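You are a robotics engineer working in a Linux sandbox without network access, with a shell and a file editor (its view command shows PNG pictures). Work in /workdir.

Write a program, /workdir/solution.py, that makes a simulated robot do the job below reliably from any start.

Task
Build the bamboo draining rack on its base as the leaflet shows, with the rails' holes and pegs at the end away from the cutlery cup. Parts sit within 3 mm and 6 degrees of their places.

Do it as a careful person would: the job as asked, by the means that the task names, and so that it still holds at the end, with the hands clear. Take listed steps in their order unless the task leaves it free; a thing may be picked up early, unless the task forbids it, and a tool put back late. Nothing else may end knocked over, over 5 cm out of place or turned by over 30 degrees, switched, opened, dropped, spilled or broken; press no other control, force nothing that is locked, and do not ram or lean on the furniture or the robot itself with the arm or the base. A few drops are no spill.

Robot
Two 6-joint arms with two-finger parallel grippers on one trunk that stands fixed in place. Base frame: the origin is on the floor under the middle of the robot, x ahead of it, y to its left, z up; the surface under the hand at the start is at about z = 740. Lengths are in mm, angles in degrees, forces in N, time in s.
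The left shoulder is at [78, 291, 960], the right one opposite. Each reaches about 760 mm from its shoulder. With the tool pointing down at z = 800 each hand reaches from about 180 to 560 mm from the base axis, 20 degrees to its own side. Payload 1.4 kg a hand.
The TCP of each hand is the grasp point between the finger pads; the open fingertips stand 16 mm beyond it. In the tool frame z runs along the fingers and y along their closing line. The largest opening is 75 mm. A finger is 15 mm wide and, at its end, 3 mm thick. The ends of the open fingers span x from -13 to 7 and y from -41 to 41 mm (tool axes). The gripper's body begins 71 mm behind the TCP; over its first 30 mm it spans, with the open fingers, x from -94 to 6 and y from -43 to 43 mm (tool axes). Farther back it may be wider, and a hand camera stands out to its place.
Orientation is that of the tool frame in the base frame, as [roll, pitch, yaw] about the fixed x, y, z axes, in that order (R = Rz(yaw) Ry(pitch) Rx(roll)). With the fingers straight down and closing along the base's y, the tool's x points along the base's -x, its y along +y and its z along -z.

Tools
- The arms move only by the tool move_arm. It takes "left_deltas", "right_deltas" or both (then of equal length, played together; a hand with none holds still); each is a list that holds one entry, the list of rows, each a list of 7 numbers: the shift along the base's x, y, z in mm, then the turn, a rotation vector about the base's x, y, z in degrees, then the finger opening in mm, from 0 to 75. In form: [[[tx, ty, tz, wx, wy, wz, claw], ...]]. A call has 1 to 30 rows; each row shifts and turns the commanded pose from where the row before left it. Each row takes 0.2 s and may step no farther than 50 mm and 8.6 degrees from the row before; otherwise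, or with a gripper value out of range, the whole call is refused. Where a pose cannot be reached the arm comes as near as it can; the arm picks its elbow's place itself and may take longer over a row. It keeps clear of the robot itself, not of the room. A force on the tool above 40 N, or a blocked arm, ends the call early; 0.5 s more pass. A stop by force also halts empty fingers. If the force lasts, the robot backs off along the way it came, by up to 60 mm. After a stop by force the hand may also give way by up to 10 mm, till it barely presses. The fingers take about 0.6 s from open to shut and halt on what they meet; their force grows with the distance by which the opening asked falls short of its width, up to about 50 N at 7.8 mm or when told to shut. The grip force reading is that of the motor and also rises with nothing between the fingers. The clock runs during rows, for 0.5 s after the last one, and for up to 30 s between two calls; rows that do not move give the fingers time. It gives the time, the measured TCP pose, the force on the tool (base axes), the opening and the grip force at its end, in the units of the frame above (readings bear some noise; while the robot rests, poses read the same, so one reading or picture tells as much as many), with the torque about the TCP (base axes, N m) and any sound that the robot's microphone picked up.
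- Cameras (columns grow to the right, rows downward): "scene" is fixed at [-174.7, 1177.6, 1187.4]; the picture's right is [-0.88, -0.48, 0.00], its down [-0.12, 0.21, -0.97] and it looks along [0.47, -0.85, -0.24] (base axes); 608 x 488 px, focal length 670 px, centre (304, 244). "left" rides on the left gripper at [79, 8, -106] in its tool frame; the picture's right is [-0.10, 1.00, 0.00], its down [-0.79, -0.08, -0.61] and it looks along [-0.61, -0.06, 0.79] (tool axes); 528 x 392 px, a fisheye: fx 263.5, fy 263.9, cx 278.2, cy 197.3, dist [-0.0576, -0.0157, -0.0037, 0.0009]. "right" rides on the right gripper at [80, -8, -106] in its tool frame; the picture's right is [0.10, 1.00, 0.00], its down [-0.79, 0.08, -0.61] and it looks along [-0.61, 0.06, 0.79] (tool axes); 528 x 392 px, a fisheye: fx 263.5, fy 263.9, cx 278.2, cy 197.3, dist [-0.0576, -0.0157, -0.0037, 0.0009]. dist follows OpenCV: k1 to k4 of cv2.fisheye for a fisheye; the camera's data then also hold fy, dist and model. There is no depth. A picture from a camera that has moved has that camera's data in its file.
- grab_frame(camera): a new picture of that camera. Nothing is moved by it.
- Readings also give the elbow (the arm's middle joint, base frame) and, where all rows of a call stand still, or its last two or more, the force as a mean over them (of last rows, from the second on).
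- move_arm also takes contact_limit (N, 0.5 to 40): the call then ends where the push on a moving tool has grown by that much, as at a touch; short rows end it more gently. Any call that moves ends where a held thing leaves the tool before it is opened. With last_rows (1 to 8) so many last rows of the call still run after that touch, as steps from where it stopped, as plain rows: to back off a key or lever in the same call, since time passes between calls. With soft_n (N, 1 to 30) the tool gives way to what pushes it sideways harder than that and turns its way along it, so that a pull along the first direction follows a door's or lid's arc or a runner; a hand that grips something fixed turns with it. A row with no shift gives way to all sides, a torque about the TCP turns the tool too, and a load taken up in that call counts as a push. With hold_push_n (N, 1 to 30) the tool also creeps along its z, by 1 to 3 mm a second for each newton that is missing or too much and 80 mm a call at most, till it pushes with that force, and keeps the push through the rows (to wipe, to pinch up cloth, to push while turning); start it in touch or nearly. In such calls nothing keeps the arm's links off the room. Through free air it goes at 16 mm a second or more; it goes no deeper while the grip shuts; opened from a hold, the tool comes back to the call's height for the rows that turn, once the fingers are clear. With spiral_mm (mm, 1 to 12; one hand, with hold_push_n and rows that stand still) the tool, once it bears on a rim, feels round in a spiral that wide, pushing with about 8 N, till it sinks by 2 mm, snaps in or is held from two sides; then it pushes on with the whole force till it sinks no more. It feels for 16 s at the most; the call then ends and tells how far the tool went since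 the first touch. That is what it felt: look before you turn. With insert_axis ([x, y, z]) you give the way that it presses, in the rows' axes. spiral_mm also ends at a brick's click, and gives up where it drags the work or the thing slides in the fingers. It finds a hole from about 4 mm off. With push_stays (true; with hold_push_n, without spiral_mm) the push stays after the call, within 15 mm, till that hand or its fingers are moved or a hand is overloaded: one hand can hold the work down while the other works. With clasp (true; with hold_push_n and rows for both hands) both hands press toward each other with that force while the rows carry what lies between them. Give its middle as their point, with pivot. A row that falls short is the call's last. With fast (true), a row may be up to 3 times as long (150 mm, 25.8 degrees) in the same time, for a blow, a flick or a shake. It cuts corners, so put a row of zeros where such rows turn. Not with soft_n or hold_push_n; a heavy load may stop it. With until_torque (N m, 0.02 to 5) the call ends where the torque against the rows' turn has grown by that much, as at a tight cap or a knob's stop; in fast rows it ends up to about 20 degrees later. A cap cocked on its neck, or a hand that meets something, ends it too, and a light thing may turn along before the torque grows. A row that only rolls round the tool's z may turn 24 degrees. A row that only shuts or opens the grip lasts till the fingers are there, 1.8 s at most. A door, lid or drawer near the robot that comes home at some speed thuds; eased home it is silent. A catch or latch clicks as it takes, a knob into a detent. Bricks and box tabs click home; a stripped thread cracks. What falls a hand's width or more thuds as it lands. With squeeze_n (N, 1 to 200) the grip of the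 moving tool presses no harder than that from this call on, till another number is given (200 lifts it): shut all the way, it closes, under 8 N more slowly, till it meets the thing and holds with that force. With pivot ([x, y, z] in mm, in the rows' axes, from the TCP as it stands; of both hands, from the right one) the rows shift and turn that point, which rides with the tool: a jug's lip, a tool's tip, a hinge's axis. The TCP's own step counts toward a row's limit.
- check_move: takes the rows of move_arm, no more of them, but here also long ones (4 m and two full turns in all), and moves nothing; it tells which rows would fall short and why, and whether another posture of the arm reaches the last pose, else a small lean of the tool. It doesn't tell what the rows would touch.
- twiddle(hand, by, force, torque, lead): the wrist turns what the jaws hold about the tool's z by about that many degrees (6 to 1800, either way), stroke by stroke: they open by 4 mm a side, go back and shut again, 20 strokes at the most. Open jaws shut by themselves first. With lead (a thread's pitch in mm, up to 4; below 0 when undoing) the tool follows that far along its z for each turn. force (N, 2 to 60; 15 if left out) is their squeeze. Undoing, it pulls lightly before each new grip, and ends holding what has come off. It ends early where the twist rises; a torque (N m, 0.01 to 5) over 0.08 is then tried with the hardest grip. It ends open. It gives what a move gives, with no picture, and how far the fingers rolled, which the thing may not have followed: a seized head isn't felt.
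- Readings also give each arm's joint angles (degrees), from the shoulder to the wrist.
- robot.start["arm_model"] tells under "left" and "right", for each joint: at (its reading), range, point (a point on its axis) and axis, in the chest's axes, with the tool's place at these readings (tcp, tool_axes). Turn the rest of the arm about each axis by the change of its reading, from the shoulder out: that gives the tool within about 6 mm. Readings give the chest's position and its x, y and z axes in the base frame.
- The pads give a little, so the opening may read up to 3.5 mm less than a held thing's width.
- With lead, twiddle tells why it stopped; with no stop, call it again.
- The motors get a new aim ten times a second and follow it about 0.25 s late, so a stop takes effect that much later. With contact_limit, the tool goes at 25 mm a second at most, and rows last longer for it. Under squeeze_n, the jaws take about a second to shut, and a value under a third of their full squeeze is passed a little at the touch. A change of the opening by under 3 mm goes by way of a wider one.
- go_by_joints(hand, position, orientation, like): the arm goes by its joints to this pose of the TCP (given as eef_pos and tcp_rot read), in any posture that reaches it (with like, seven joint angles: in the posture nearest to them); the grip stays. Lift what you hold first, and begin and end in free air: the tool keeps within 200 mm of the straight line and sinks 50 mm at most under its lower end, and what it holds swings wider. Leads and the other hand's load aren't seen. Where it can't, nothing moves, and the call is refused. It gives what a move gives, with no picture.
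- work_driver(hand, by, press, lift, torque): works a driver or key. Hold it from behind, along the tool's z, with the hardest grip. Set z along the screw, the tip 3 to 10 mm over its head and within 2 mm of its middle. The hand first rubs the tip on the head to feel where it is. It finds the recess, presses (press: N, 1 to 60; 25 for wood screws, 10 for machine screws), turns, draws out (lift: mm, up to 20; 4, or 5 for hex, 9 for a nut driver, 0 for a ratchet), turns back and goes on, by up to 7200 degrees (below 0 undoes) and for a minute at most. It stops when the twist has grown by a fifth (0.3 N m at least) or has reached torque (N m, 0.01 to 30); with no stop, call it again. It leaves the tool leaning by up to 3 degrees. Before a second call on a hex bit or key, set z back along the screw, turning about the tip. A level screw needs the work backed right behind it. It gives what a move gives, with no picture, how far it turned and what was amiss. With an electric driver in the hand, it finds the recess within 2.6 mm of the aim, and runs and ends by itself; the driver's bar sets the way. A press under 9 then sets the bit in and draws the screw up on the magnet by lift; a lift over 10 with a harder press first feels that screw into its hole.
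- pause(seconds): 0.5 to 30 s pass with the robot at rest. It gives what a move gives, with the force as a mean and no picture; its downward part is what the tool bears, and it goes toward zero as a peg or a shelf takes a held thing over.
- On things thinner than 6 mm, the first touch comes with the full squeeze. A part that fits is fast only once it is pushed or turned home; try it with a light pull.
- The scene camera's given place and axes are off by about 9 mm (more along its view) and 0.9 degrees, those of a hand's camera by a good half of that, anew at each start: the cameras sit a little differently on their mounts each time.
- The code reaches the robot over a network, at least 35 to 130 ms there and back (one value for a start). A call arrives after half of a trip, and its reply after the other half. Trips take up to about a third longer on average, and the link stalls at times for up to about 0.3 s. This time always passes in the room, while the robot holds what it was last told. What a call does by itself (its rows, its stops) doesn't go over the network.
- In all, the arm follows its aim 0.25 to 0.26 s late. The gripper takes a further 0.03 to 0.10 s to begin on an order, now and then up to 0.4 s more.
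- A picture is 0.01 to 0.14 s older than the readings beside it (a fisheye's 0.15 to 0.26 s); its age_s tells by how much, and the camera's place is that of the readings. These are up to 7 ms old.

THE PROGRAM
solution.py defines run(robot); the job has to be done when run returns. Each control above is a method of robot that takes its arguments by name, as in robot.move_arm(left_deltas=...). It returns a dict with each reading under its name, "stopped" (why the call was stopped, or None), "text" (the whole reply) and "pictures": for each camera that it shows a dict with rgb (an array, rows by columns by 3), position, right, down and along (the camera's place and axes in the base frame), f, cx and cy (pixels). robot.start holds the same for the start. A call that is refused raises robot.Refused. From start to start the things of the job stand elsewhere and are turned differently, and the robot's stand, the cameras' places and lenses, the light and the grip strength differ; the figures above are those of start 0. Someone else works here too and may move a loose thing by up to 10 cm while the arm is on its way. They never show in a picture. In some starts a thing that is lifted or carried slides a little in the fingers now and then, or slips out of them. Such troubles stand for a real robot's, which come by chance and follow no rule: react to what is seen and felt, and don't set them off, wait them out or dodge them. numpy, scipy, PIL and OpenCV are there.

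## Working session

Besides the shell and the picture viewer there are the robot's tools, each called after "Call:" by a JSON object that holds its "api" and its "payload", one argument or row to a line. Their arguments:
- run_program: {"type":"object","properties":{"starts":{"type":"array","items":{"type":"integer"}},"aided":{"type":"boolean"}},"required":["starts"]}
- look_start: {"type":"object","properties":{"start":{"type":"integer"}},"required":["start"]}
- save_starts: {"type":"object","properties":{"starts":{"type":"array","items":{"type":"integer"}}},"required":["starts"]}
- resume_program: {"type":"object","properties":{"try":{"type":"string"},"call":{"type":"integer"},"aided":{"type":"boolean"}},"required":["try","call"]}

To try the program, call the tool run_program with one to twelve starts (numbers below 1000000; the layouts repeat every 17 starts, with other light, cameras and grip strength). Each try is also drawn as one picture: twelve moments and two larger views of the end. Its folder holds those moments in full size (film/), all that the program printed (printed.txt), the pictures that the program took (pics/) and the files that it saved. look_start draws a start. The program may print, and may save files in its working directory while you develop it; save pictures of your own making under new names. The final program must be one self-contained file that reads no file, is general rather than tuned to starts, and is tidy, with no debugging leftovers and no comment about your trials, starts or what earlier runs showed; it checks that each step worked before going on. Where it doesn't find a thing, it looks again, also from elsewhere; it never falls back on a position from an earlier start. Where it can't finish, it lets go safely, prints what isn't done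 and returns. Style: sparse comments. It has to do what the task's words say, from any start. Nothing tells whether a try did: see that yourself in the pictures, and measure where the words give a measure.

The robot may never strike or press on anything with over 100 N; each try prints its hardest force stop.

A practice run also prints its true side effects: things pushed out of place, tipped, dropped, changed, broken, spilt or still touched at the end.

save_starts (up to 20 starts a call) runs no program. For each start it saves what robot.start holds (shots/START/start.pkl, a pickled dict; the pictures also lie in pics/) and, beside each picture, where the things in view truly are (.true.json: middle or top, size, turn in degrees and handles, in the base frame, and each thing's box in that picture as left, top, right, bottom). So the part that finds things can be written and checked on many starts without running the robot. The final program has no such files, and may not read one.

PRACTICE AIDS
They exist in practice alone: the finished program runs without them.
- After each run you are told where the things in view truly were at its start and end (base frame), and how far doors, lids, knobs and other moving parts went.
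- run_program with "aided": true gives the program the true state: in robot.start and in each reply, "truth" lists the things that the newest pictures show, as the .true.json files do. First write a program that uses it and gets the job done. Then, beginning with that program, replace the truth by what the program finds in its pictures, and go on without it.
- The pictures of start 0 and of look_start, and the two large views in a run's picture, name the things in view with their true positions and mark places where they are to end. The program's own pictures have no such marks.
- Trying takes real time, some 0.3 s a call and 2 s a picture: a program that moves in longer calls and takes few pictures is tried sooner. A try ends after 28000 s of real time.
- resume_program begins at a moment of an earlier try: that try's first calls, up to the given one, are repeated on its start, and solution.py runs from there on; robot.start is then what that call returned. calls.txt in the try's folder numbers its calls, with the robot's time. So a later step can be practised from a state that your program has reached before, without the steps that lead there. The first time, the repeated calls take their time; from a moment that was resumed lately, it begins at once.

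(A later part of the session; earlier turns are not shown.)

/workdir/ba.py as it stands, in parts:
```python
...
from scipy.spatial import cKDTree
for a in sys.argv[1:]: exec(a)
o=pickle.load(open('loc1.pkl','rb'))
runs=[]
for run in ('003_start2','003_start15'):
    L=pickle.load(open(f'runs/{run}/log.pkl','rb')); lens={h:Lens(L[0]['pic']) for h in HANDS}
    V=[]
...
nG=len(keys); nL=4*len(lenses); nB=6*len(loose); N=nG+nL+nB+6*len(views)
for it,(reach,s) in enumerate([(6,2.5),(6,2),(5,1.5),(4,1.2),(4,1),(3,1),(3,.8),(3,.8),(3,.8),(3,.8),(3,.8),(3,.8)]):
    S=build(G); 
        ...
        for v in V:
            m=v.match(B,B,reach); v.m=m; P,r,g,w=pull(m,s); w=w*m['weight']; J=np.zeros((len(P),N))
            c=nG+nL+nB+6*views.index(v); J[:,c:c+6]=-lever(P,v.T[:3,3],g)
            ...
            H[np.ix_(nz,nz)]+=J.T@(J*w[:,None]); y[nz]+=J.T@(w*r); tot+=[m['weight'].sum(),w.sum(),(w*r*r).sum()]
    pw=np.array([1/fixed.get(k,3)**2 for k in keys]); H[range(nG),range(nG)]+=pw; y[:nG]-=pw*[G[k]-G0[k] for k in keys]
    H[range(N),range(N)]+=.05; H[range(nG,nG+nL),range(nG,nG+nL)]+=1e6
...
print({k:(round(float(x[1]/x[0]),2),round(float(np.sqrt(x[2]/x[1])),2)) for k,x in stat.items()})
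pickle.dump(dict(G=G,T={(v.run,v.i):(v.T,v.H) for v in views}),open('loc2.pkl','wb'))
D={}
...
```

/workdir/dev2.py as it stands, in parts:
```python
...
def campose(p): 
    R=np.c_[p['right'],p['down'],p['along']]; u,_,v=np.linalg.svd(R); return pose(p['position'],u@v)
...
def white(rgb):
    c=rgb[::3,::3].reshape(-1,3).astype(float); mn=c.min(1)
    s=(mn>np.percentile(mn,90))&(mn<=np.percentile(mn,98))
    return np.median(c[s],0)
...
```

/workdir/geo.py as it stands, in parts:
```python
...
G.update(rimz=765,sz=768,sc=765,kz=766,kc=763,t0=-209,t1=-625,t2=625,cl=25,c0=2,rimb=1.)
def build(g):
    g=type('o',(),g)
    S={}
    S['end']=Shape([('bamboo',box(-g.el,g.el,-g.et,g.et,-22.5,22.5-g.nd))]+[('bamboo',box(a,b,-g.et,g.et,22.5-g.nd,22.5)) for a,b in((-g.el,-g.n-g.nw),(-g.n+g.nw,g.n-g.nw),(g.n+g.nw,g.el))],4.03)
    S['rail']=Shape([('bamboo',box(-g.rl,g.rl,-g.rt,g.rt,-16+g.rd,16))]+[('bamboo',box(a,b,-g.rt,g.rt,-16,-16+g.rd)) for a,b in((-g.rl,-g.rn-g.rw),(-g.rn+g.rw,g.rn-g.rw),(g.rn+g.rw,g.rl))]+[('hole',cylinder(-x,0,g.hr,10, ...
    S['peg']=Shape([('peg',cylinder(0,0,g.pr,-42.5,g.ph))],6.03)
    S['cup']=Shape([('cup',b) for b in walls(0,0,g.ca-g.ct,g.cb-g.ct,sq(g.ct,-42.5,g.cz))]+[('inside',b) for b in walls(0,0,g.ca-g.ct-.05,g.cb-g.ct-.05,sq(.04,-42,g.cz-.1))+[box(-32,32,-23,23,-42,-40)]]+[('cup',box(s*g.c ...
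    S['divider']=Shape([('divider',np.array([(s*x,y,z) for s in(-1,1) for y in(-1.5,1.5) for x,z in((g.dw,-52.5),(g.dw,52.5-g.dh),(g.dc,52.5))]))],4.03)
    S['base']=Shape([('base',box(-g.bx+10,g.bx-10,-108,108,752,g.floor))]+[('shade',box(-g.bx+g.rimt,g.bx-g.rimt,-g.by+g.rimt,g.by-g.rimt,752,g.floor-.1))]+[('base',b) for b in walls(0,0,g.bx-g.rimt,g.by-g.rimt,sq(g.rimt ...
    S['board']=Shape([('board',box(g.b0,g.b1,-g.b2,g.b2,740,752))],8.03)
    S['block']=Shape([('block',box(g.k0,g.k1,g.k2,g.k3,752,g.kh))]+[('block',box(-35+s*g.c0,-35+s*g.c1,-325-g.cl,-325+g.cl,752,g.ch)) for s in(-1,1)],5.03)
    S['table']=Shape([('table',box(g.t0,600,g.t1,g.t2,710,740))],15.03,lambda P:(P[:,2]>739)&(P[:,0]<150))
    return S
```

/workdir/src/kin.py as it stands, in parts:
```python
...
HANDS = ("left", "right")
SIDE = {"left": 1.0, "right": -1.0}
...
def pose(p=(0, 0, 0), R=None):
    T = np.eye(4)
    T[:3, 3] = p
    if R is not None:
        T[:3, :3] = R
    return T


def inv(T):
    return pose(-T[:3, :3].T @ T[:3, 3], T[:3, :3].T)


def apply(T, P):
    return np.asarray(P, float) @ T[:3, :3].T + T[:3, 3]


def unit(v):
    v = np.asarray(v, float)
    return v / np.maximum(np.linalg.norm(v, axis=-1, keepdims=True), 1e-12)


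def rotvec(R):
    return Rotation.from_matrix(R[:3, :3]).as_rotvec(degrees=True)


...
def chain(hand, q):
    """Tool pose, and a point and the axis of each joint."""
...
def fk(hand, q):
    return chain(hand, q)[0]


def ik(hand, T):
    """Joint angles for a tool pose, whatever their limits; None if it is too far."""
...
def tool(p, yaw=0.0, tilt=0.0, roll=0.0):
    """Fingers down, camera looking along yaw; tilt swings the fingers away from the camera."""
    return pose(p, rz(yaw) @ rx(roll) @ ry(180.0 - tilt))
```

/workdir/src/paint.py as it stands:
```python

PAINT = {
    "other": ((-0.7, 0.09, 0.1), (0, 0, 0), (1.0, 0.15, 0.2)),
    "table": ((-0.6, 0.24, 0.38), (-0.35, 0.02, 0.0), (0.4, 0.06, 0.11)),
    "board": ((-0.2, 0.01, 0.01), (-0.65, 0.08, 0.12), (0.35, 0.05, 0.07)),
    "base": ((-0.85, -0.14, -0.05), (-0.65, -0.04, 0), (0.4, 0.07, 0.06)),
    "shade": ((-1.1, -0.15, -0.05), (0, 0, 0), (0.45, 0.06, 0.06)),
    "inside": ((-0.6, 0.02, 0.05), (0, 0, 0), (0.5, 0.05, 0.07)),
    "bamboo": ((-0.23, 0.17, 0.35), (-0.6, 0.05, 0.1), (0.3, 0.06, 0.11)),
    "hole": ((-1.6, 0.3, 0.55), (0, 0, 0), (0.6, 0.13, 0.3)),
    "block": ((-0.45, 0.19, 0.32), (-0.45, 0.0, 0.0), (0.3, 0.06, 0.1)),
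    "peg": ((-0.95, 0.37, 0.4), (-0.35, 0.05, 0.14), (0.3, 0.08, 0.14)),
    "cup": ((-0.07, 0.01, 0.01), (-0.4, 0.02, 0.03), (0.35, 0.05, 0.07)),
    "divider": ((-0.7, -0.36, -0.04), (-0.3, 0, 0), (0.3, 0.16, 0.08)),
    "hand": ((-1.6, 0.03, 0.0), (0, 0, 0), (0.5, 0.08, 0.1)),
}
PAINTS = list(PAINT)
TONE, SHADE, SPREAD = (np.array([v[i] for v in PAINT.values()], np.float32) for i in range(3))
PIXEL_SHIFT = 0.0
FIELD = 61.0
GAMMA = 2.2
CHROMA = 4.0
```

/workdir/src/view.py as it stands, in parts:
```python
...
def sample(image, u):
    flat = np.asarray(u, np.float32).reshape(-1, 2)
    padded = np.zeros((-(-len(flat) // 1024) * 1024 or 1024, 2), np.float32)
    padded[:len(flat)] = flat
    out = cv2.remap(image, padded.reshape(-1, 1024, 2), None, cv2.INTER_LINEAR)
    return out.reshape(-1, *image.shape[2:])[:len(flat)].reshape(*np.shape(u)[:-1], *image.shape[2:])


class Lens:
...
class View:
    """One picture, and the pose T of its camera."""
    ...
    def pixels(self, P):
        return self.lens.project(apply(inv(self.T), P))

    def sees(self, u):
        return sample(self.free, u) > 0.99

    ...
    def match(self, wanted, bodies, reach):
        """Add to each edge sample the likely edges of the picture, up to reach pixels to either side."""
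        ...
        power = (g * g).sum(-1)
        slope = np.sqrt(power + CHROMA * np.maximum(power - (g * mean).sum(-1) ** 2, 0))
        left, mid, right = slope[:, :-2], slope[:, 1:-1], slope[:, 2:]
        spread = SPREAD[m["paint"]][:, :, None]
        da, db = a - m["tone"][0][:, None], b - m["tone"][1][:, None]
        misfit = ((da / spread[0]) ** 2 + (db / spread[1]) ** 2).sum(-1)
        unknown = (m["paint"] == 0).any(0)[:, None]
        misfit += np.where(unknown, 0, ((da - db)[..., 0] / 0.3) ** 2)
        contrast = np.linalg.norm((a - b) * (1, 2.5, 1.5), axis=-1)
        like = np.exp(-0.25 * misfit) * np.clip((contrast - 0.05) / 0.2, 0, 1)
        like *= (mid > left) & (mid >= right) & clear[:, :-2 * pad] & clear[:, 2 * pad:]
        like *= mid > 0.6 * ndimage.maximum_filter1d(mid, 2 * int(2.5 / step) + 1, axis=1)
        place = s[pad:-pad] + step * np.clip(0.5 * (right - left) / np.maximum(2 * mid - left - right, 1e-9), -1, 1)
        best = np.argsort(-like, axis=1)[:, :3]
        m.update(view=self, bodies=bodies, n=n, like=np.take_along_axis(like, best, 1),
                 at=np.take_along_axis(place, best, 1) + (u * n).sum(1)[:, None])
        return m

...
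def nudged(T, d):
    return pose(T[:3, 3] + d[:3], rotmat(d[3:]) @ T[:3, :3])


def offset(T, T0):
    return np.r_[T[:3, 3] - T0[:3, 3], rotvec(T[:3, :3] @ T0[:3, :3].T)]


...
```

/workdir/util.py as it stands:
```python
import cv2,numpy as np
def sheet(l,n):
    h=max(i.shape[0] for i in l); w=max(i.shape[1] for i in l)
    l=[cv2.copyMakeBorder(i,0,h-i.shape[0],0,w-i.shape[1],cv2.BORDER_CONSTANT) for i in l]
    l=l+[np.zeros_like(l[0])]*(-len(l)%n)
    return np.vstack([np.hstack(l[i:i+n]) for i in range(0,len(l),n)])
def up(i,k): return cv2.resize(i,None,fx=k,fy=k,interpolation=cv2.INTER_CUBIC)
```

View /workdir/v/a.png

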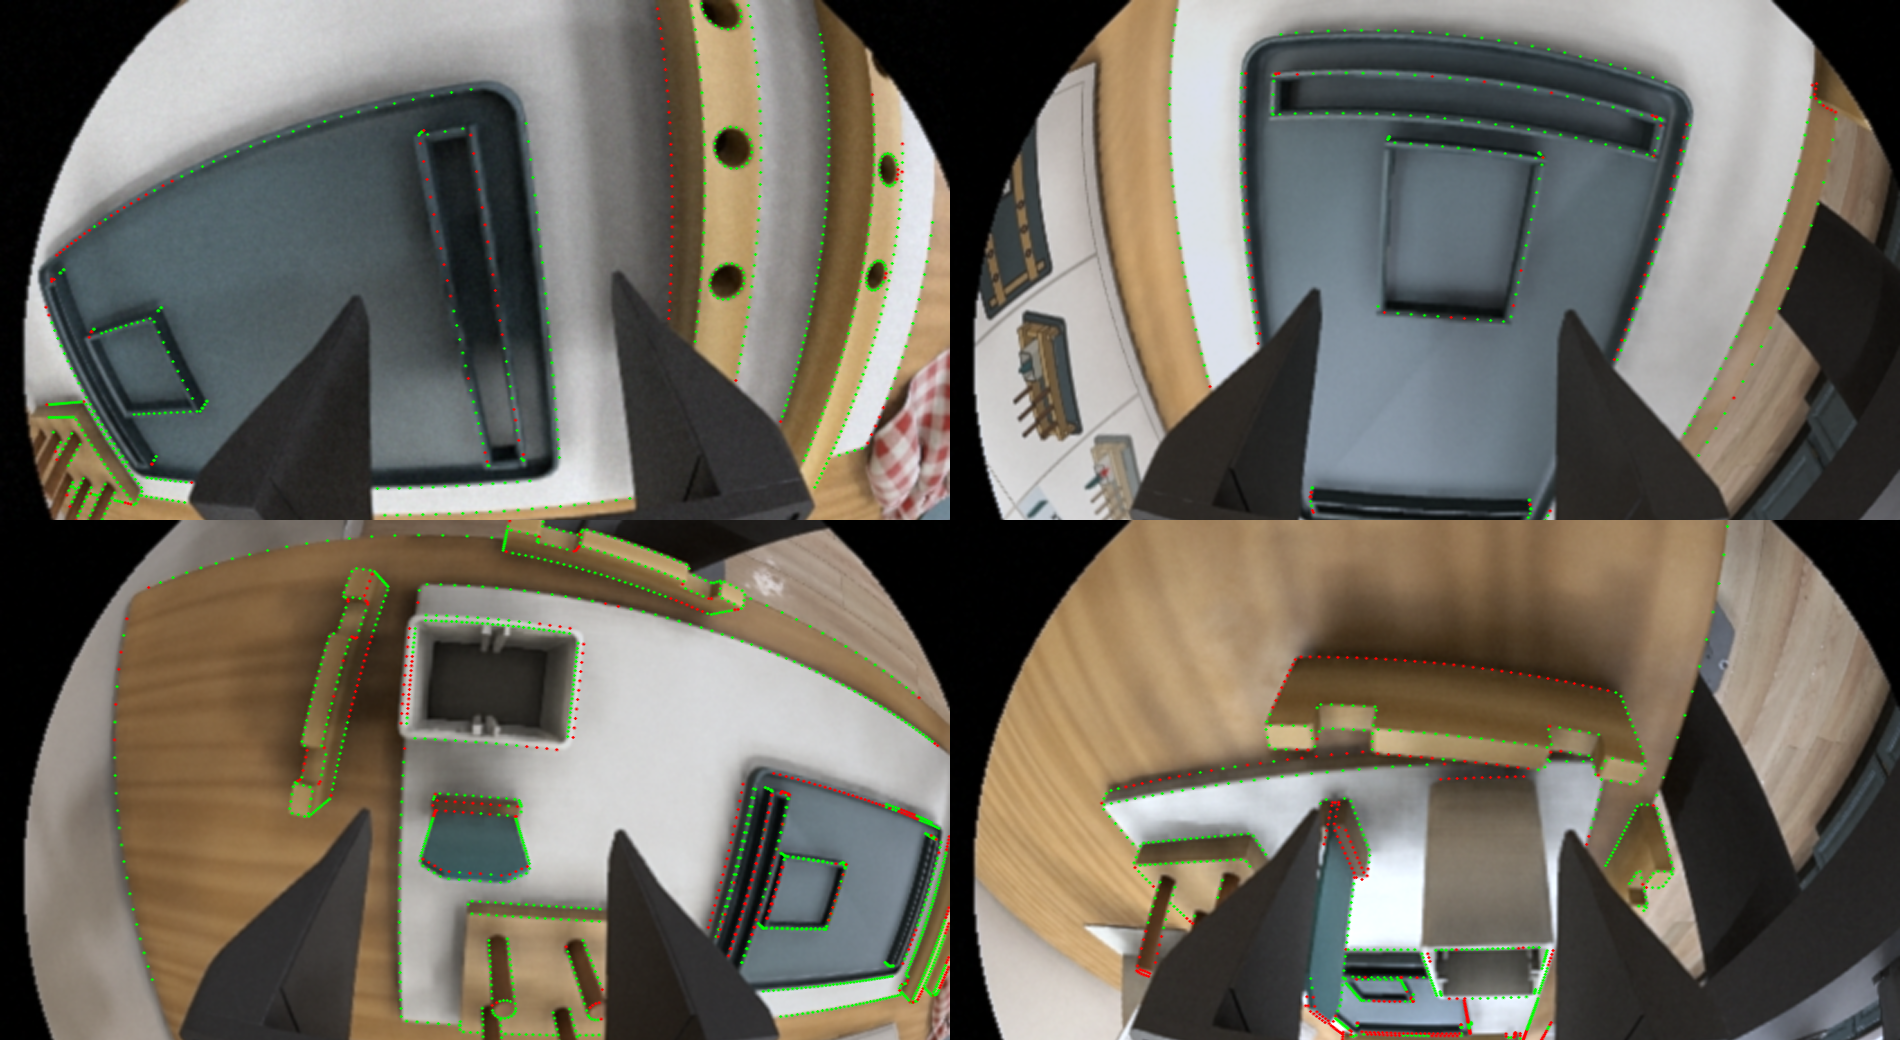

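```bash
cd /workdir; python3 - <<'E'
s=open('src/view.py').read()
s=s.replace('''        contrast = np.linalg.norm((a - b) * (1, 2.5, 1.5), axis=-1)
''','''        seen, expected = (a - b) * (1, 2.5, 1.5), ((m["tone"][0] - m["tone"][1]) * (1, 2.5, 1.5))[:, None]
        either = unknown | (np.linalg.norm(expected, axis=-1) < 0.2)
        contrast = np.where(either, np.linalg.norm(seen, axis=-1), (seen * unit(expected)).sum(-1))
''')
open('src/view.py','w').write(s)
s=open('ba.py').read()
s=s.replace("m=v.match(B,B,reach)","m=v.match([b for b in B if b.kind not in SKIP],B,reach)").replace("for a in sys","SKIP=()\nfor a in sys").replace("(3,.8),(3,.8),(3,.8),(3,.8),(3,.8),(3,.8)","(3,.8),(3,.8),(3,.8)")
open('ba.py','w').write(s)
E
python3 ba.py "SKIP=('base',)" | sed -n '1,2p;7p'
cat > tomo.py <<'E'
exec(open('dev2.py').read())
o=pickle.load(open('loc1.pkl','rb')); T=pickle.load(open('loc2.pkl','rb'))['T']
V=[]
for run,b in (('003_start2',(474,15,0)),('003_start15',(424,65,0))):
    L=pickle.load(open(f'runs/{run}/log.pkl','rb')); lens=Lens(L[0]['pic'])
    for i,e in enumerate(L):
        if (run,i) in T and np.sqrt(np.diag(np.linalg.inv(T[run,i][1]))[:3].max())<.6:
            v=View(e['pic']['rgb'],lens,T[run,i][0],white(e['pic']['rgb'])); v.free=o[run][e['hand']]; v.b=np.array(b); V.append(v)
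print(len(V))
def sec(ax,lo,hi,along,k=16):
    acc=np.zeros((24*k,(hi-lo)*k,3),np.float32)
    for v in V:
        s=np.arange(lo-25,hi+25,.1); P=np.zeros((len(along),len(s),3)); P[...,ax]=s; P[...,1-ax]=np.array(along)[:,None]; P[...,2]=764; P+=v.b
        eye=v.T[:3,3]-v.b
        if np.linalg.norm(v.T[:3,3]-P.mean((0,1)))>330: continue
        u=v.pixels(P); ok=v.sees(u).all(1)
        if ok.sum()<3: continue
        t=sample(v.rgb,u)[ok].mean((0,2))**(1/2.2); g=np.gradient(ndimage.gaussian_filter1d(t,2))
        for j in np.flatnonzero((np.abs(g)==ndimage.maximum_filter1d(np.abs(g),7))&(np.abs(g)>.003)):
            f=lambda z:(int((eye[ax]+(s[j]-eye[ax])*(eye[2]-z)/(eye[2]-764)-lo)*k),int((774-z)*k))
            im=np.zeros(acc.shape,np.uint8); cv2.line(im,f(750),f(774),(0,80,255) if g[j]>0 else (255,170,0),2,cv2.LINE_AA); acc+=im
    im=np.clip(acc/np.percentile(acc,99.95)*300,0,255).astype(np.uint8)
    for x in range(lo,hi):
        if x%5==0:
            cv2.putText(im,str(x),((x-lo)*k-10,12),0,.4,(255,255,255))
            for z in range(752,774,4): cv2.circle(im,((x-lo)*k,(774-z)*k),2,(0,255,0),-1); cv2.putText(im,str(z),(0,(774-z)*k),0,.35,(255,255,255))
    return im
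cv2.imwrite('v/a.png',sheet([sec(1,108,158,range(-60,60,5)),sec(1,-152,-102,range(-20,20,3)),sec(0,-95,-45,[-128,-125,-122,122,125,128]),sec(1,-55,-5,range(-20,20,3))],2))
E
python3 tomo.py
```

```text
8 0.6843293319637034 0.3461038634469199
{'bx': 87.5, 'by': 150.0, 'rimz': 765.0, 'rimt': 3.0, 'floor': 756.0, 'sy': 125.0, 'sa': 71.0, 'sb': 7.0, 'st': 3.0, 'sz': 768.0, 'ky': -68.0, 'ka': 27.0, 'kb': 36.0, 'kz': 766.0, 'k0': 25.59, 'k1': 120.78, 'k2': -325.39, 'k3': -185.39, 'kh': 770.3, 'c0': 2.22, 'c1': 7.79, 'cl': 24.73, 'ch': 770.76, 'n': 42.19, 'nw': 10.82, 'nd': 12.29, 'hr': 6.71, 'h1': 45.47, 'h2': 90.58, 'h0': 0.3, 'rn': 126.07, 'rw': 7.26, 'rd': 7.98, 't0': -209.41, 't1': -626.15, 't2': 624.54, 'pr': 5.94, 'ph': 42.89, 'b0': -169.96, 'b1': 129.97, 'b2': 369.98, 'ca': 34.77, 'cb': 25.8, 'ct': 2.38, 'cr': 3.0, 'cw': 2.0, 'cd': 19.5, 'dc': 12.09, 'dh': 13.39, 'dw': 22.68, 'rl': 140.65, 'rt': 10.0, 'el': 70.19, 'et': 5.95, 'cz': 43.3, 'sc': 765.0, 'kc': 763.0, 'rimb': 1.0}
{'end': (0.57, 0.4), 'rail': (0.73, 0.29), 'peg': (0.72, 0.35), 'cup': (0.58, 0.4), 'divider': (0.64, 0.27), 'base': (nan, nan), 'board': (0.68, 0.39), 'block': (0.69, 0.31), 'table': (0.76, 0.39)}
70/workdir/ba.py:55: RuntimeWarning: invalid value encountered in scalar divide
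  print({k:(round(float(x[1]/x[0]),2),round(float(np.sqrt(x[2]/x[1])),2)) for k,x in stat.items()})
```

View /workdir/v/a.png

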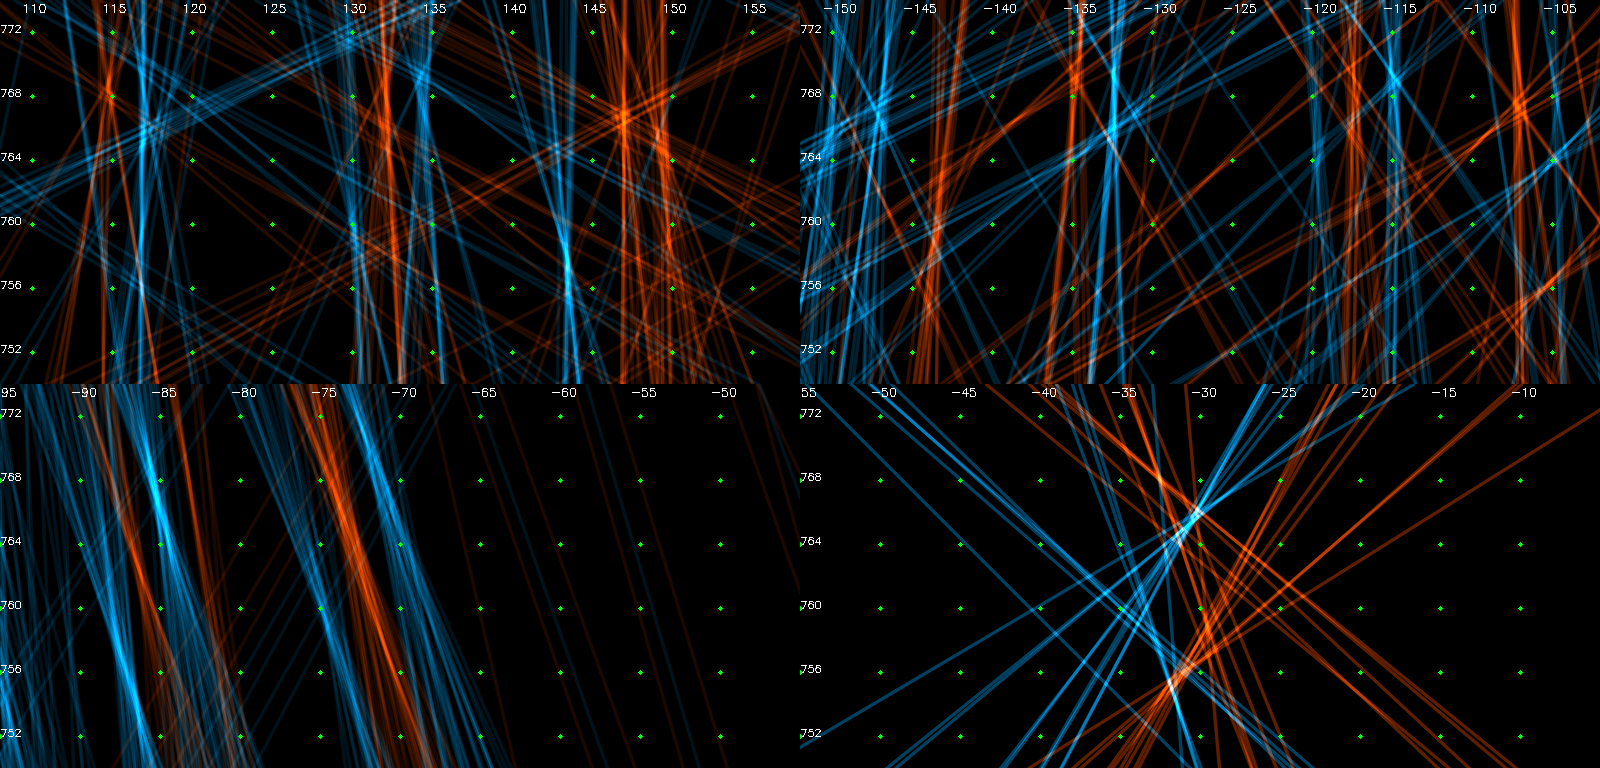

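```bash
cd /workdir; python3 - <<'E'
s=open('geo.py').read()
s=s.replace("def build(g):","G.update(rimz=766.2,rimt=2.8,sb=7.1,sa=71.1,st=2.8,sc=765.4,sz=768.2,kc=763.4,kz=766.2,rd=8,k0=25.5,k1=120.5,k2=-325.3,k3=-185.3,c0=2.2,c1=7.8,hr=6.75,ct=2.3,dh=13)\ndef build(g):")
open('geo.py','w').write(s)
s=open('ba.py').read()
s=s.replace("fixed.get(k,3)","fixed.get(k,FIX)").replace("SKIP=()","SKIP=();FIX=3")
open('ba.py','w').write(s)
E
python3 ba.py FIX=.001 | sed -n '1p;7p'
cat > cal1.py <<'E'
exec(open('dev2.py').read())
T=pickle.load(open('loc2.pkl','rb'))['T']
def rd(r,h): return pose(r[h+'_eef_pos'],Rotation.from_euler('xyz',r[h+'_tcp_rot'],degrees=True).as_matrix())
def grav(h,q):
    F,p,a=chain(h,q); t=np.zeros(6)
    for m,c,n in ((1.3,(p[1]+p[2])/2,2),(1.0,(p[2]+p[3])/2,3),(.45,(p[3]+p[4])/2,4),(.4,p[4],5),(.7,apply(F,(-44,0,-90)),6)):
        t[:n]+=(np.cross(c-p[:n],(0,0,-9.81e-3*m))*a[:n]).sum(1)
    return t
for run in ('003_start2','003_start15'):
  L=pickle.load(open(f'runs/{run}/log.pkl','rb'))
  for h in HANDS:
    D=[]
    for i,e in enumerate(L):
        if e['hand']==h and (run,i) in T:
            F=rd(e['r'],h); q=ik(h,F); C,H=T[run,i]; cov=np.linalg.inv(H)*4+np.diag([.2**2]*3+[.05**2]*3)
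            D.append((i,q,C,np.linalg.cholesky(np.linalg.inv(cov)).T,inv(F)@campose(e['pic']),grav(h,q),ik(h,e['cmd'][h])-q))
    M0=D[0][4]; print(run,h,'mount spread',np.std([offset(d[4],M0) for d in D],0))
    for name,use in (('off',(1,0,0,0,0)),('off+grav',(1,1,0,0,0)),('+lash',(1,1,1,0,0)),('+scale',(1,1,0,1,0)),('+base',(1,1,0,0,1)),('all',(1,1,1,1,1))):
        sg=np.r_[[5]*3,[.6]*3,[2*use[0]]*6,[1*use[1]]*6,[.5*use[2]]*6,[2*use[3]]*6,[3*use[4]]*3,[1*use[4]]*3]+1e-5
        def pred(x,d): return nudged(pose((60,300*SIDE[h],960)),x[30:36])@pose((-60,-300*SIDE[h],-960))@fk(h,d[1]+x[6:12]+x[12:18]*d[5]+x[18:24]*np.tanh(d[6]/.1)+x[24:30]*(d[1]-[0,40,80,60,90,0])/57)@nudged(M0,x[:6])
        f=lambda x:np.r_[np.concatenate([d[3]@offset(pred(x*sg,d),d[2]) for d in D]),x]
        r=least_squares(f,np.zeros(36),loss='soft_l1'); x=r.x*sg; M=nudged(M0,x[:6])
        E=np.array([offset(pred(x,d)@inv(M),d[2]@inv(M)) for d in D])
        print('  ',name,round(r.cost,1),np.median(np.abs(E),0)*1.48,'|',*[x[6*k:6*k+6] for k in range(6) if k==0 or use[k-1]])
E
python3 cal1.py
```

```text
8 0.6008124733763761 0.46914844643099307
{'end': (0.57, 0.41), 'rail': (0.73, 0.3), 'peg': (0.71, 0.36), 'cup': (0.57, 0.46), 'divider': (0.64, 0.28), 'base': (0.48, 0.63), 'board': (0.67, 0.49), 'block': (0.69, 0.29), 'table': (0.76, 0.41)}
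003_start2 left mount spread [0.39 0.45 0.27 0.07 0.06 0.04]
   off 240.7 [1.35 2.38 1.37 0.17 0.3  0.23] | [-8.52  2.88 -1.9  -0.09 -0.2   0.05] [-0.63  1.47 -1.51  1.28 -0.64 -2.24]
   off+grav 209.7 [1.69 2.04 0.81 0.17 0.23 0.24] | [-8.59  2.99  2.61 -0.14 -0.25  0.05] [-0.64  1.26 -1.64  2.05 -0.65 -2.24] [ 0.   -0.01 -0.06  0.79 -0.   -0.  ]
   +lash 139.1 [1.19 1.03 0.69 0.19 0.2  0.14] | [-9.61  3.1   0.68 -0.11 -0.33  0.04] [-0.64  1.34 -2.56  1.65 -0.71 -2.18] [ 0.   -0.02  0.23  0.32  0.58 -0.  ] [-0.24 -0.05 -0.01 -0.09 -0.02 -0.04]
   +scale 147.2 [0.86 1.07 0.94 0.19 0.19 0.22] | [-8.35  3.75  0.11 -0.09 -0.16  0.03] [-0.1  -0.41 -1.33  1.55 -0.61 -2.05] [ 0.    0.17 -0.08  0.61 -0.05 -0.  ] [-1.08 -0.9   0.44  0.24  0.24 -0.14]
   +base 103.5 [0.52 0.98 0.84 0.11 0.16 0.2 ] | [-7.88  3.94  2.82  0.   -0.2   0.02] [-0.27 -0.23  1.31  0.82 -0.68 -1.93] [-0.    0.08 -0.14  0.67  0.72 -0.  ] [ 6.96 -1.17  0.9  -0.15 -0.85  0.07]
   all 38.7 [0.36 0.37 0.3  0.07 0.1  0.08] | [-8.73  4.14  0.33  0.07 -0.22  0.02] [-0.27  0.27  0.1   1.13 -0.83 -1.92] [-0.    0.07 -0.02  0.61  0.11  0.  ] [-0.18 -0.07 -0.01 -0.05 -0.08 -0.02] [-0.   -0.03  0.2   0.36 -0.16 -0.04] [ 4.9  -0.53 -1.74  0.03 -0.96  0.07]
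003_start2 right mount spread [0.44 0.34 0.21 0.06 0.08 0.04]
   off 418.3 [1.29 3.36 1.64 0.33 0.47 0.26] | [-2.46  2.62 -3.36 -0.02 -0.15 -0.17] [-0.83  1.93 -1.96  2.15 -0.91 -1.25]
   off+grav 360.9 [1.42 3.05 0.73 0.24 0.24 0.26] | [-2.49  3.19  0.42  0.06 -0.24 -0.19] [-0.96  2.57 -4.16  3.02 -1.   -1.36] [-0.   -0.07  0.29  0.67  0.25 -0.  ]
   +lash 280.0 [1.46 1.92 0.6  0.32 0.27 0.19] | [-2.77  2.7  -0.74  0.02 -0.17 -0.18] [-0.95  2.56 -4.73  2.67 -1.1  -1.35] [-0.   -0.07  0.48  0.29  1.16  0.  ] [-0.24 -0.01  0.08 -0.02  0.13 -0.03]
   +scale 262.0 [0.66 1.26 1.14 0.35 0.36 0.42] | [-1.37  3.29 -0.99  0.18 -0.06 -0.18] [-0.36  1.21 -3.11  2.91 -1.09 -1.21] [-0.    0.09  0.04  0.41 -0.02 -0.  ] [-1.38 -0.84  0.36 -0.43 -0.27 -0.28]
   +base 113.4 [0.6  0.87 0.74 0.06 0.17 0.26] | [-0.03  1.66  1.54 -0.33 -0.25 -0.13] [-0.4  -0.23  1.46  1.69 -1.13 -0.95] [ 0.    0.06 -0.13  0.71  1.04  0.  ] [10.85  1.74  0.27 -0.17 -0.86 -0.1 ]
   all 32.6 [0.24 0.37 0.19 0.05 0.11 0.06] | [-1.09  1.49 -0.3  -0.39 -0.21 -0.12] [-0.34  0.93  0.81  1.64 -1.2  -0.89] [ 0.   -0.02 -0.04  0.79  0.04 -0.  ] [-0.18 -0.07 -0.   -0.08 -0.08 -0.05] [ 0.05  0.31  0.06  0.43 -0.29  0.05] [ 9.72  0.82 -0.97 -0.28 -1.07 -0.08]
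003_start15 left mount spread [0.24 0.42 0.25 0.04 0.03 0.04]
   off 231.7 [0.95 0.7  1.35 0.29 0.22 0.23] | [-8.8   8.09 -1.2  -0.09 -0.23 -0.04] [ 0.19 -1.04  2.01 -2.83 -0.02 -1.34]
   off+grav 181.5 [0.79 0.77 0.69 0.29 0.25 0.21] | [-9.12  8.36  1.43  0.1  -0.17 -0.05] [ 0.29 -2.73  1.81 -2.41  0.2  -1.24] [-0.    0.15  0.03  0.41  0.69 -0.  ]
   +lash 157.3 [0.59 0.94 0.93 0.26 0.26 0.14] | [-9.2   8.17  0.44  0.06 -0.25 -0.04] [ 0.26 -2.44  1.34 -2.51  0.14 -1.31] [ 0.    0.14  0.13  0.06  0.93 -0.  ] [-0.11 -0.    0.04 -0.05 -0.02  0.03]
   +scale 163.9 [0.8  0.95 0.71 0.29 0.25 0.17] | [-8.9   8.62  0.08  0.14 -0.18 -0.05] [ 0.4  -4.64  2.14 -2.56  0.22 -1.17] [ 0.    0.37 -0.07  0.76 -0.24  0.  ] [-0.22 -1.1   0.57  0.96 -0.5  -0.06]
   +base 105.9 [0.69 0.85 0.61 0.08 0.19 0.21] | [-9.86  9.47  1.42  0.26  0.06 -0.04] [-0.05  0.01  0.68 -2.08  0.14 -1.53] [-0.    0.08 -0.03  0.43  1.07 -0.  ] [-6.48 -1.87 -0.08 -0.05 -1.34  0.01]
   all 64.9 [0.35 0.51 0.56 0.07 0.14 0.09] | [-10.     9.37  -0.15   0.31   0.02  -0.03] [-0.01  1.01  0.19 -2.2   0.12 -1.61] [ 0.    0.01  0.03  0.72 -0.19  0.  ] [-0.11 -0.03  0.01 -0.08 -0.04  0.02] [-0.25  0.32  0.04  0.57 -0.49 -0.11] [-7.66 -1.79  0.09  0.03 -1.27  0.  ]
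003_start15 right mount spread [0.23 0.35 0.17 0.05 0.04 0.03]
   off 212.0 [0.9  1.05 0.62 0.21 0.29 0.24] | [ 6.47 -3.54 -0.85  0.14 -0.45  0.05] [ 0.48  0.82 -0.2  -0.25  1.7  -0.41]
   off+grav 187.6 [0.93 0.66 0.76 0.21 0.21 0.24] | [ 6.24 -3.39  2.94  0.07 -0.45  0.05] [ 0.52  0.1  -0.4   0.39  1.8  -0.38] [ 0.    0.03 -0.02  0.67  0.31 -0.  ]
   +lash 127.1 [0.67 0.6  0.5  0.18 0.14 0.11] | [ 5.34 -3.72  4.07 -0.   -0.42  0.06] [ 0.56 -0.25 -0.74  0.55  1.8  -0.34] [-0.    0.05  0.05  0.54  1.06  0.  ] [-0.16 -0.07 -0.05 -0.11  0.05 -0.04]
   +scale 153.8 [0.77 0.62 0.76 0.23 0.19 0.24] | [ 6.62 -4.06  3.19  0.1  -0.4   0.06] [ 0.75 -1.22 -0.27  0.52  1.76 -0.3 ] [ 0.    0.18 -0.12  0.86  0.19 -0.  ] [-0.42 -0.52  0.59  0.39 -0.21 -0.12]
   +base 115.7 [0.7  0.67 0.42 0.12 0.11 0.26] | [ 6.45 -4.86  3.31 -0.06 -0.36  0.07] [ 0.35  0.29  0.79  0.04  1.67 -0.41] [ 0.    0.02 -0.14  0.64  0.38  0.  ] [ 0.76  2.3   0.67 -0.11 -0.54  0.09]
   all 38.6 [0.46 0.27 0.27 0.07 0.09 0.06] | [ 5.54 -4.89  2.36 -0.16 -0.29  0.07] [ 0.47  0.45  0.63 -0.22  1.73 -0.34] [ 0.    0.03 -0.09  0.97  0.04  0.  ] [-0.17 -0.07 -0.02 -0.08 -0.07 -0.05] [-0.01  0.05  0.18  0.69 -0.12  0.03] [ 0.4   1.34  0.97 -0.08 -0.72  0.11]
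```

```bash
cd /workdir
python3 -c "
from util import *
import pickle
L=pickle.load(open('runs/003_start2/log.pkl','rb'));M=pickle.load(open('runs/003_start15/log.pkl','rb'))
br=lambda i:(255*(i/255.)**.55).astype(np.uint8)
g=lambda i:br(L[i]['pic']['rgb'][...,::-1]); f=lambda i:br(M[i]['pic']['rgb'][...,::-1])
s=br(cv2.imread('shots/2/pics/000_scene.png'));t=br(cv2.imread('shots/14/pics/000_scene.png'))
def gr(i,x0,x1,y0,y1,k):
    i=up(i[y0:y1,x0:x1],k).copy()
    for x in range(x0,x1,20):
        cv2.putText(i,str(x),(int((x-x0)*k),10),0,.35,(255,0,0))
        for y in range(y0,y1,20): cv2.circle(i,(int((x-x0+.5)*k),int((y-y0+.5)*k)),1,(0,0,255),-1); cv2.putText(i,str(y),(0,int((y-y0)*k)),0,.35,(255,0,0))
    return i
cv2.imwrite('v/a.png',np.vstack([np.hstack([gr(g(39),100,460,140,360,2.6),gr(g(29),180,400,140,360,2.6)])[:,:1500],np.hstack([up(s[10:220,330:580],3),up(t[0:210,200:450],3)])]))
"
```

```text
(no output)
```

View /workdir/v/a.png

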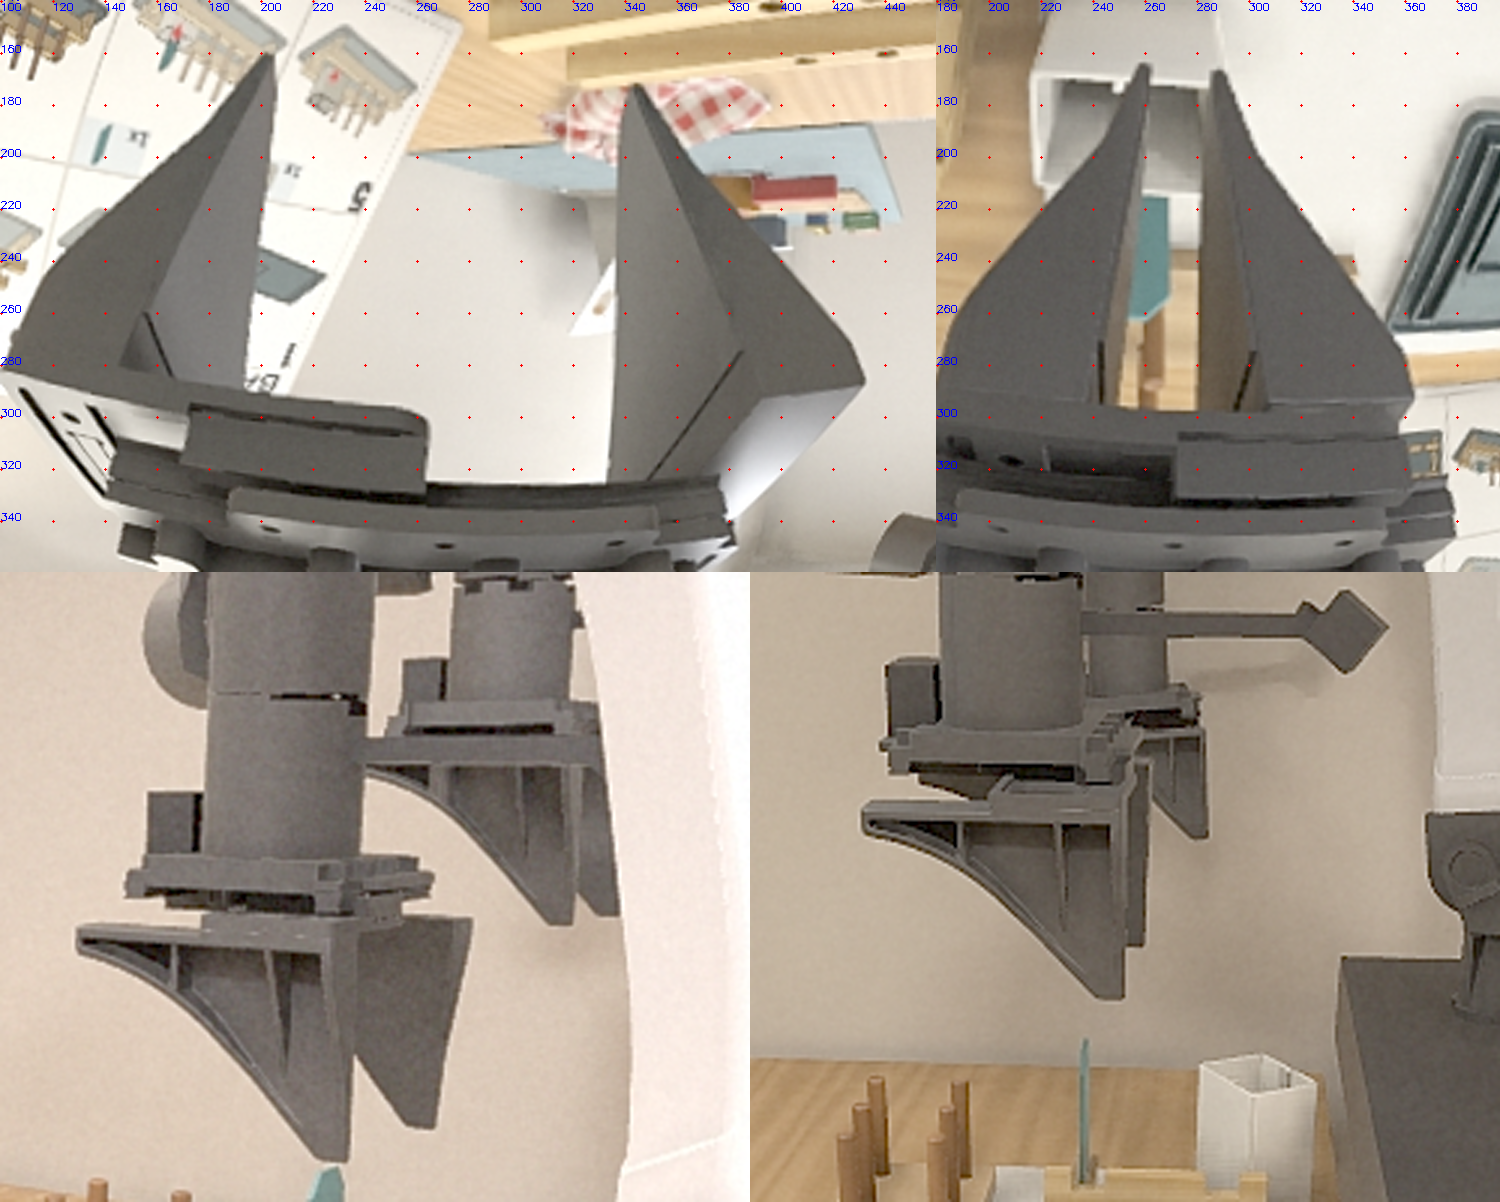

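```bash
cd /workdir; cat > t2.py <<'E'
exec(open('dev2.py').read())
def rd(r,h): return pose(r[h+'_eef_pos'],Rotation.from_euler('xyz',r[h+'_tcp_rot'],degrees=True).as_matrix())
for run in ('003_start2','003_start15'):
  L=pickle.load(open(f'runs/{run}/log.pkl','rb'))
  for h in HANDS:
    E=[e for e in L if e['hand']==h]
    qc=np.array([ik(h,e['cmd'][h]) for e in E]); q=np.array([ik(h,rd(e['r'],h)) for e in E])
    d=np.diff(qc,axis=0); err=(qc-q)[1:]
    print(run,h)
    for s in(1,-1): print('  ',np.array([np.mean(err[d[:,j]*s>2,j]) for j in range(6)]),np.array([np.std(err[d[:,j]*s>2,j]) for j in range(6)]))
E
python3 t2.py
cat > src/explore2.py <<'E'
import pickle
def run(robot):
    st=robot.start; log=[]
    rd=lambda r,h:pose(r[h+'_eef_pos'],Rotation.from_euler('xyz',r[h+'_tcp_rot'],degrees=True).as_matrix())
    cmd={h:rd(st,h) for h in HANDS}; now={h:ik(h,cmd[h]) for h in HANDS}
    def play(Q,tag):
        a={}
        for h in HANDS:
            rows=[]
            for q in Q[h]:
                U=fk(h,q); rows.append([*map(float,U[:3,3]-cmd[h][:3,3]),*map(float,rotvec(U@inv(cmd[h]))),75]); cmd[h]=U
            a[h+'_deltas']=[rows]
        r=robot.move_arm(**a)
        for h in HANDS:
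            q=ik(h,rd(r,h)); log.append((tag,h,now[h],np.array(Q[h]),q,goal[h],r[h+'_ft_force'],r[h+'_torque'])); now[h]=q
    rng=np.random.default_rng(1)
    home={h:ik(h,tool((420,170*SIDE[h],885),-15*SIDE[h],15)) for h in HANDS}; goal=dict(home)
    play({h:np.linspace(now[h],home[h],16) for h in HANDS},'home')
    B={h:[] for h in HANDS}
    for s in (1,-1,1,-1):
        goal={h:home[h]+s*np.array([1,1,-1,1,1,1])*1.5 for h in HANDS}
        play({h:np.linspace(ik(h,cmd[h]),goal[h],6)[1:] for h in HANDS},'band')
        for h in HANDS: B[h].append(np.abs(goal[h]-now[h]))
    band={h:np.mean(B[h],0) for h in HANDS}; print(B)
    for k in range(8):
        for mode in ('ff','ffslow','dither','dither2'):
            goal={h:home[h]+rng.normal(0,.6,6) for h in HANDS}
            if mode.startswith('ff'):
                for it in range(3):
                    Q={}
                    for h in HANDS:
                        e=goal[h]-now[h]; s=np.sign(e)*(np.abs(e)>.05)
                        Q[h]=[now[h]+e*t+s*band[h] for t in ((1,) if mode=='ff' else (0,.25,.5,.75,1))]
                    play(Q,mode+str(it))
            else:
                amp=[1.6,-1.5,1.4,-1.3,1.2,-1.1,1,-.9,.8,-.7,0] if mode=='dither' else np.repeat([1.5,-1.35,1.2,-1.1,1,-.9,0],2)
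                play({h:[goal[h]+a*band[h] for a in amp] for h in HANDS},mode)
    for s in (1,-1):
        for k in range(12): 
            goal={h:ik(h,cmd[h])+s*.1*np.array([1,1,-1,1,1,1]) for h in HANDS}; play({h:[goal[h]] for h in HANDS},'step')
    pickle.dump(log,open('log.pkl','wb'))
E
cat src/kin.py src/explore2.py > solution.py
```

```text
003_start2 left
   [0.19 0.81 0.65 0.52 0.39 0.34] [0.13 0.39 0.32 0.43 0.19 0.16]
   [-0.28 -1.01 -0.72 -0.76 -0.55 -0.37] [0.11 0.25 0.65 0.3  0.06 0.1 ]
003_start2 right
   [0.25 0.69 0.38 0.72 0.53 0.42] [0.1  0.17 0.23 0.32 0.13 0.13]
   [-0.27 -0.89 -0.61 -0.55 -0.49 -0.47] [0.09 0.23 0.42 0.24 0.12 0.1 ]
003_start15 left
   [0.18 0.97 0.59 0.61 0.58 0.4 ] [0.15 0.31 0.35 0.25 0.11 0.16]
   [-0.07 -0.98 -0.84 -0.69 -0.62 -0.27] [0.3  0.27 0.41 0.27 0.11 0.27]
003_start15 right
   [0.21 0.99 0.38 0.62 0.64 0.41] [0.1  0.28 0.25 0.33 0.15 0.12]
   [-0.23 -0.88 -0.94 -0.54 -0.55 -0.39] [0.15 0.36 0.49 0.23 0.12 0.22]
```

Call:
{"api": "run_program", "payload": {
  "starts": [15],
  "aided": true
}}

```text
start 15: the program ran to its end; ended at 135 s after 93 calls; force stops 0; side effects: none; picture: runs/004_start15/film.png
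truly, at the start (base frame, mm): bamboo end piece middle [526.0, -334.0, 762.0], turned -11.0 degrees; drilled bamboo rail middle [404.0, 275.0, 768.0], turned 0.0 degrees; brown peg middle [469.0, -140.0, 794.0], turned 90.0 degrees; brown peg middle [524.0, -140.0, 794.0], turned 90.0 degrees; brown peg middle [469.0, -190.0, 794.0], turned 90.0 degrees; bamboo end piece middle [302.0, -151.0, 774.0], turned 180.0 degrees; drilled bamboo rail middle [404.0, 350.0, 768.0], turned 0.0 degrees; brown peg middle [524.0, -190.0, 794.0], turned 90.0 degrees; brown peg middle [469.0, -240.0, 794.0], turned 90.0 degrees; brown peg middle [524.0, -240.0, 794.0], turned 90.0 degrees; cutlery cup middle [314.0, -260.0, 794.0], turned -90.0 degrees; cup divider middle [389.0, -260.0, 804.0], turned -90.0 degrees; white parts board middle [404.0, 65.0, 755.0], turned -90.0 degrees; rack base middle [424.0, 65.0, 760.0], turned -90.0 degrees
truly, at the end (base frame, mm): bamboo end piece middle [526.0, -334.0, 762.0], turned -11.0 degrees; drilled bamboo rail middle [404.0, 275.0, 768.0], turned 0.0 degrees; brown peg middle [469.0, -140.0, 794.0], turned 90.0 degrees; brown peg middle [524.0, -140.0, 794.0], turned 90.0 degrees; brown peg middle [469.0, -190.0, 794.0], turned 90.0 degrees; bamboo end piece middle [302.0, -151.0, 774.0], turned 180.0 degrees; drilled bamboo rail middle [404.0, 350.0, 768.0], turned 0.0 degrees; brown peg middle [524.0, -190.0, 794.0], turned 90.0 degrees; brown peg middle [469.0, -240.0, 794.0], turned 90.0 degrees; brown peg middle [524.0, -240.0, 794.0], turned 90.0 degrees; cutlery cup middle [314.0, -260.0, 794.0], turned -90.0 degrees; cup divider middle [389.0, -260.0, 804.0], turned -90.0 degrees; rack base middle [424.0, 65.0, 760.0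], turned -90.0 degrees; white parts board middle [404.0, 65.0, 755.0], turned -90.0 degrees; rack leaflet middle [702.0, 17.0, 873.0], turned -98.0 degrees
{'left': [array([0.2356117 , 0.53964585, 0.33225175, 0.21212784, 0.75624048,
       0.15264777]), array([0.17357735, 0.89539214, 0.545508  , 0.88489924, 0.49695637,
       0.31117879]), array([0.5106778 , 0.90740318, 0.85836219, 0.69458644, 0.94053088,
       0.62172635]), array([0.41492144, 1.20880525, 0.86444039, 0.80398382, 0.73999787,
       0.44592506])], 'right': [array([0.19246497, 0.69640961, 0.57827923, 0.57832473, 0.48908256,
       0.40860361]), array([0.5268208 , 0.58476733, 0.0693304 , 0.5417161 , 0.90239252,
       0.64855359]), array([0.05658547, 0.94855637, 1.10626396, 0.86596973, 0.63035589,
       0.18050224]), array([0.21788734, 0.96246885, 0.14580847, 0.21920319, 0.54754221,
       0.44695105])]}
```

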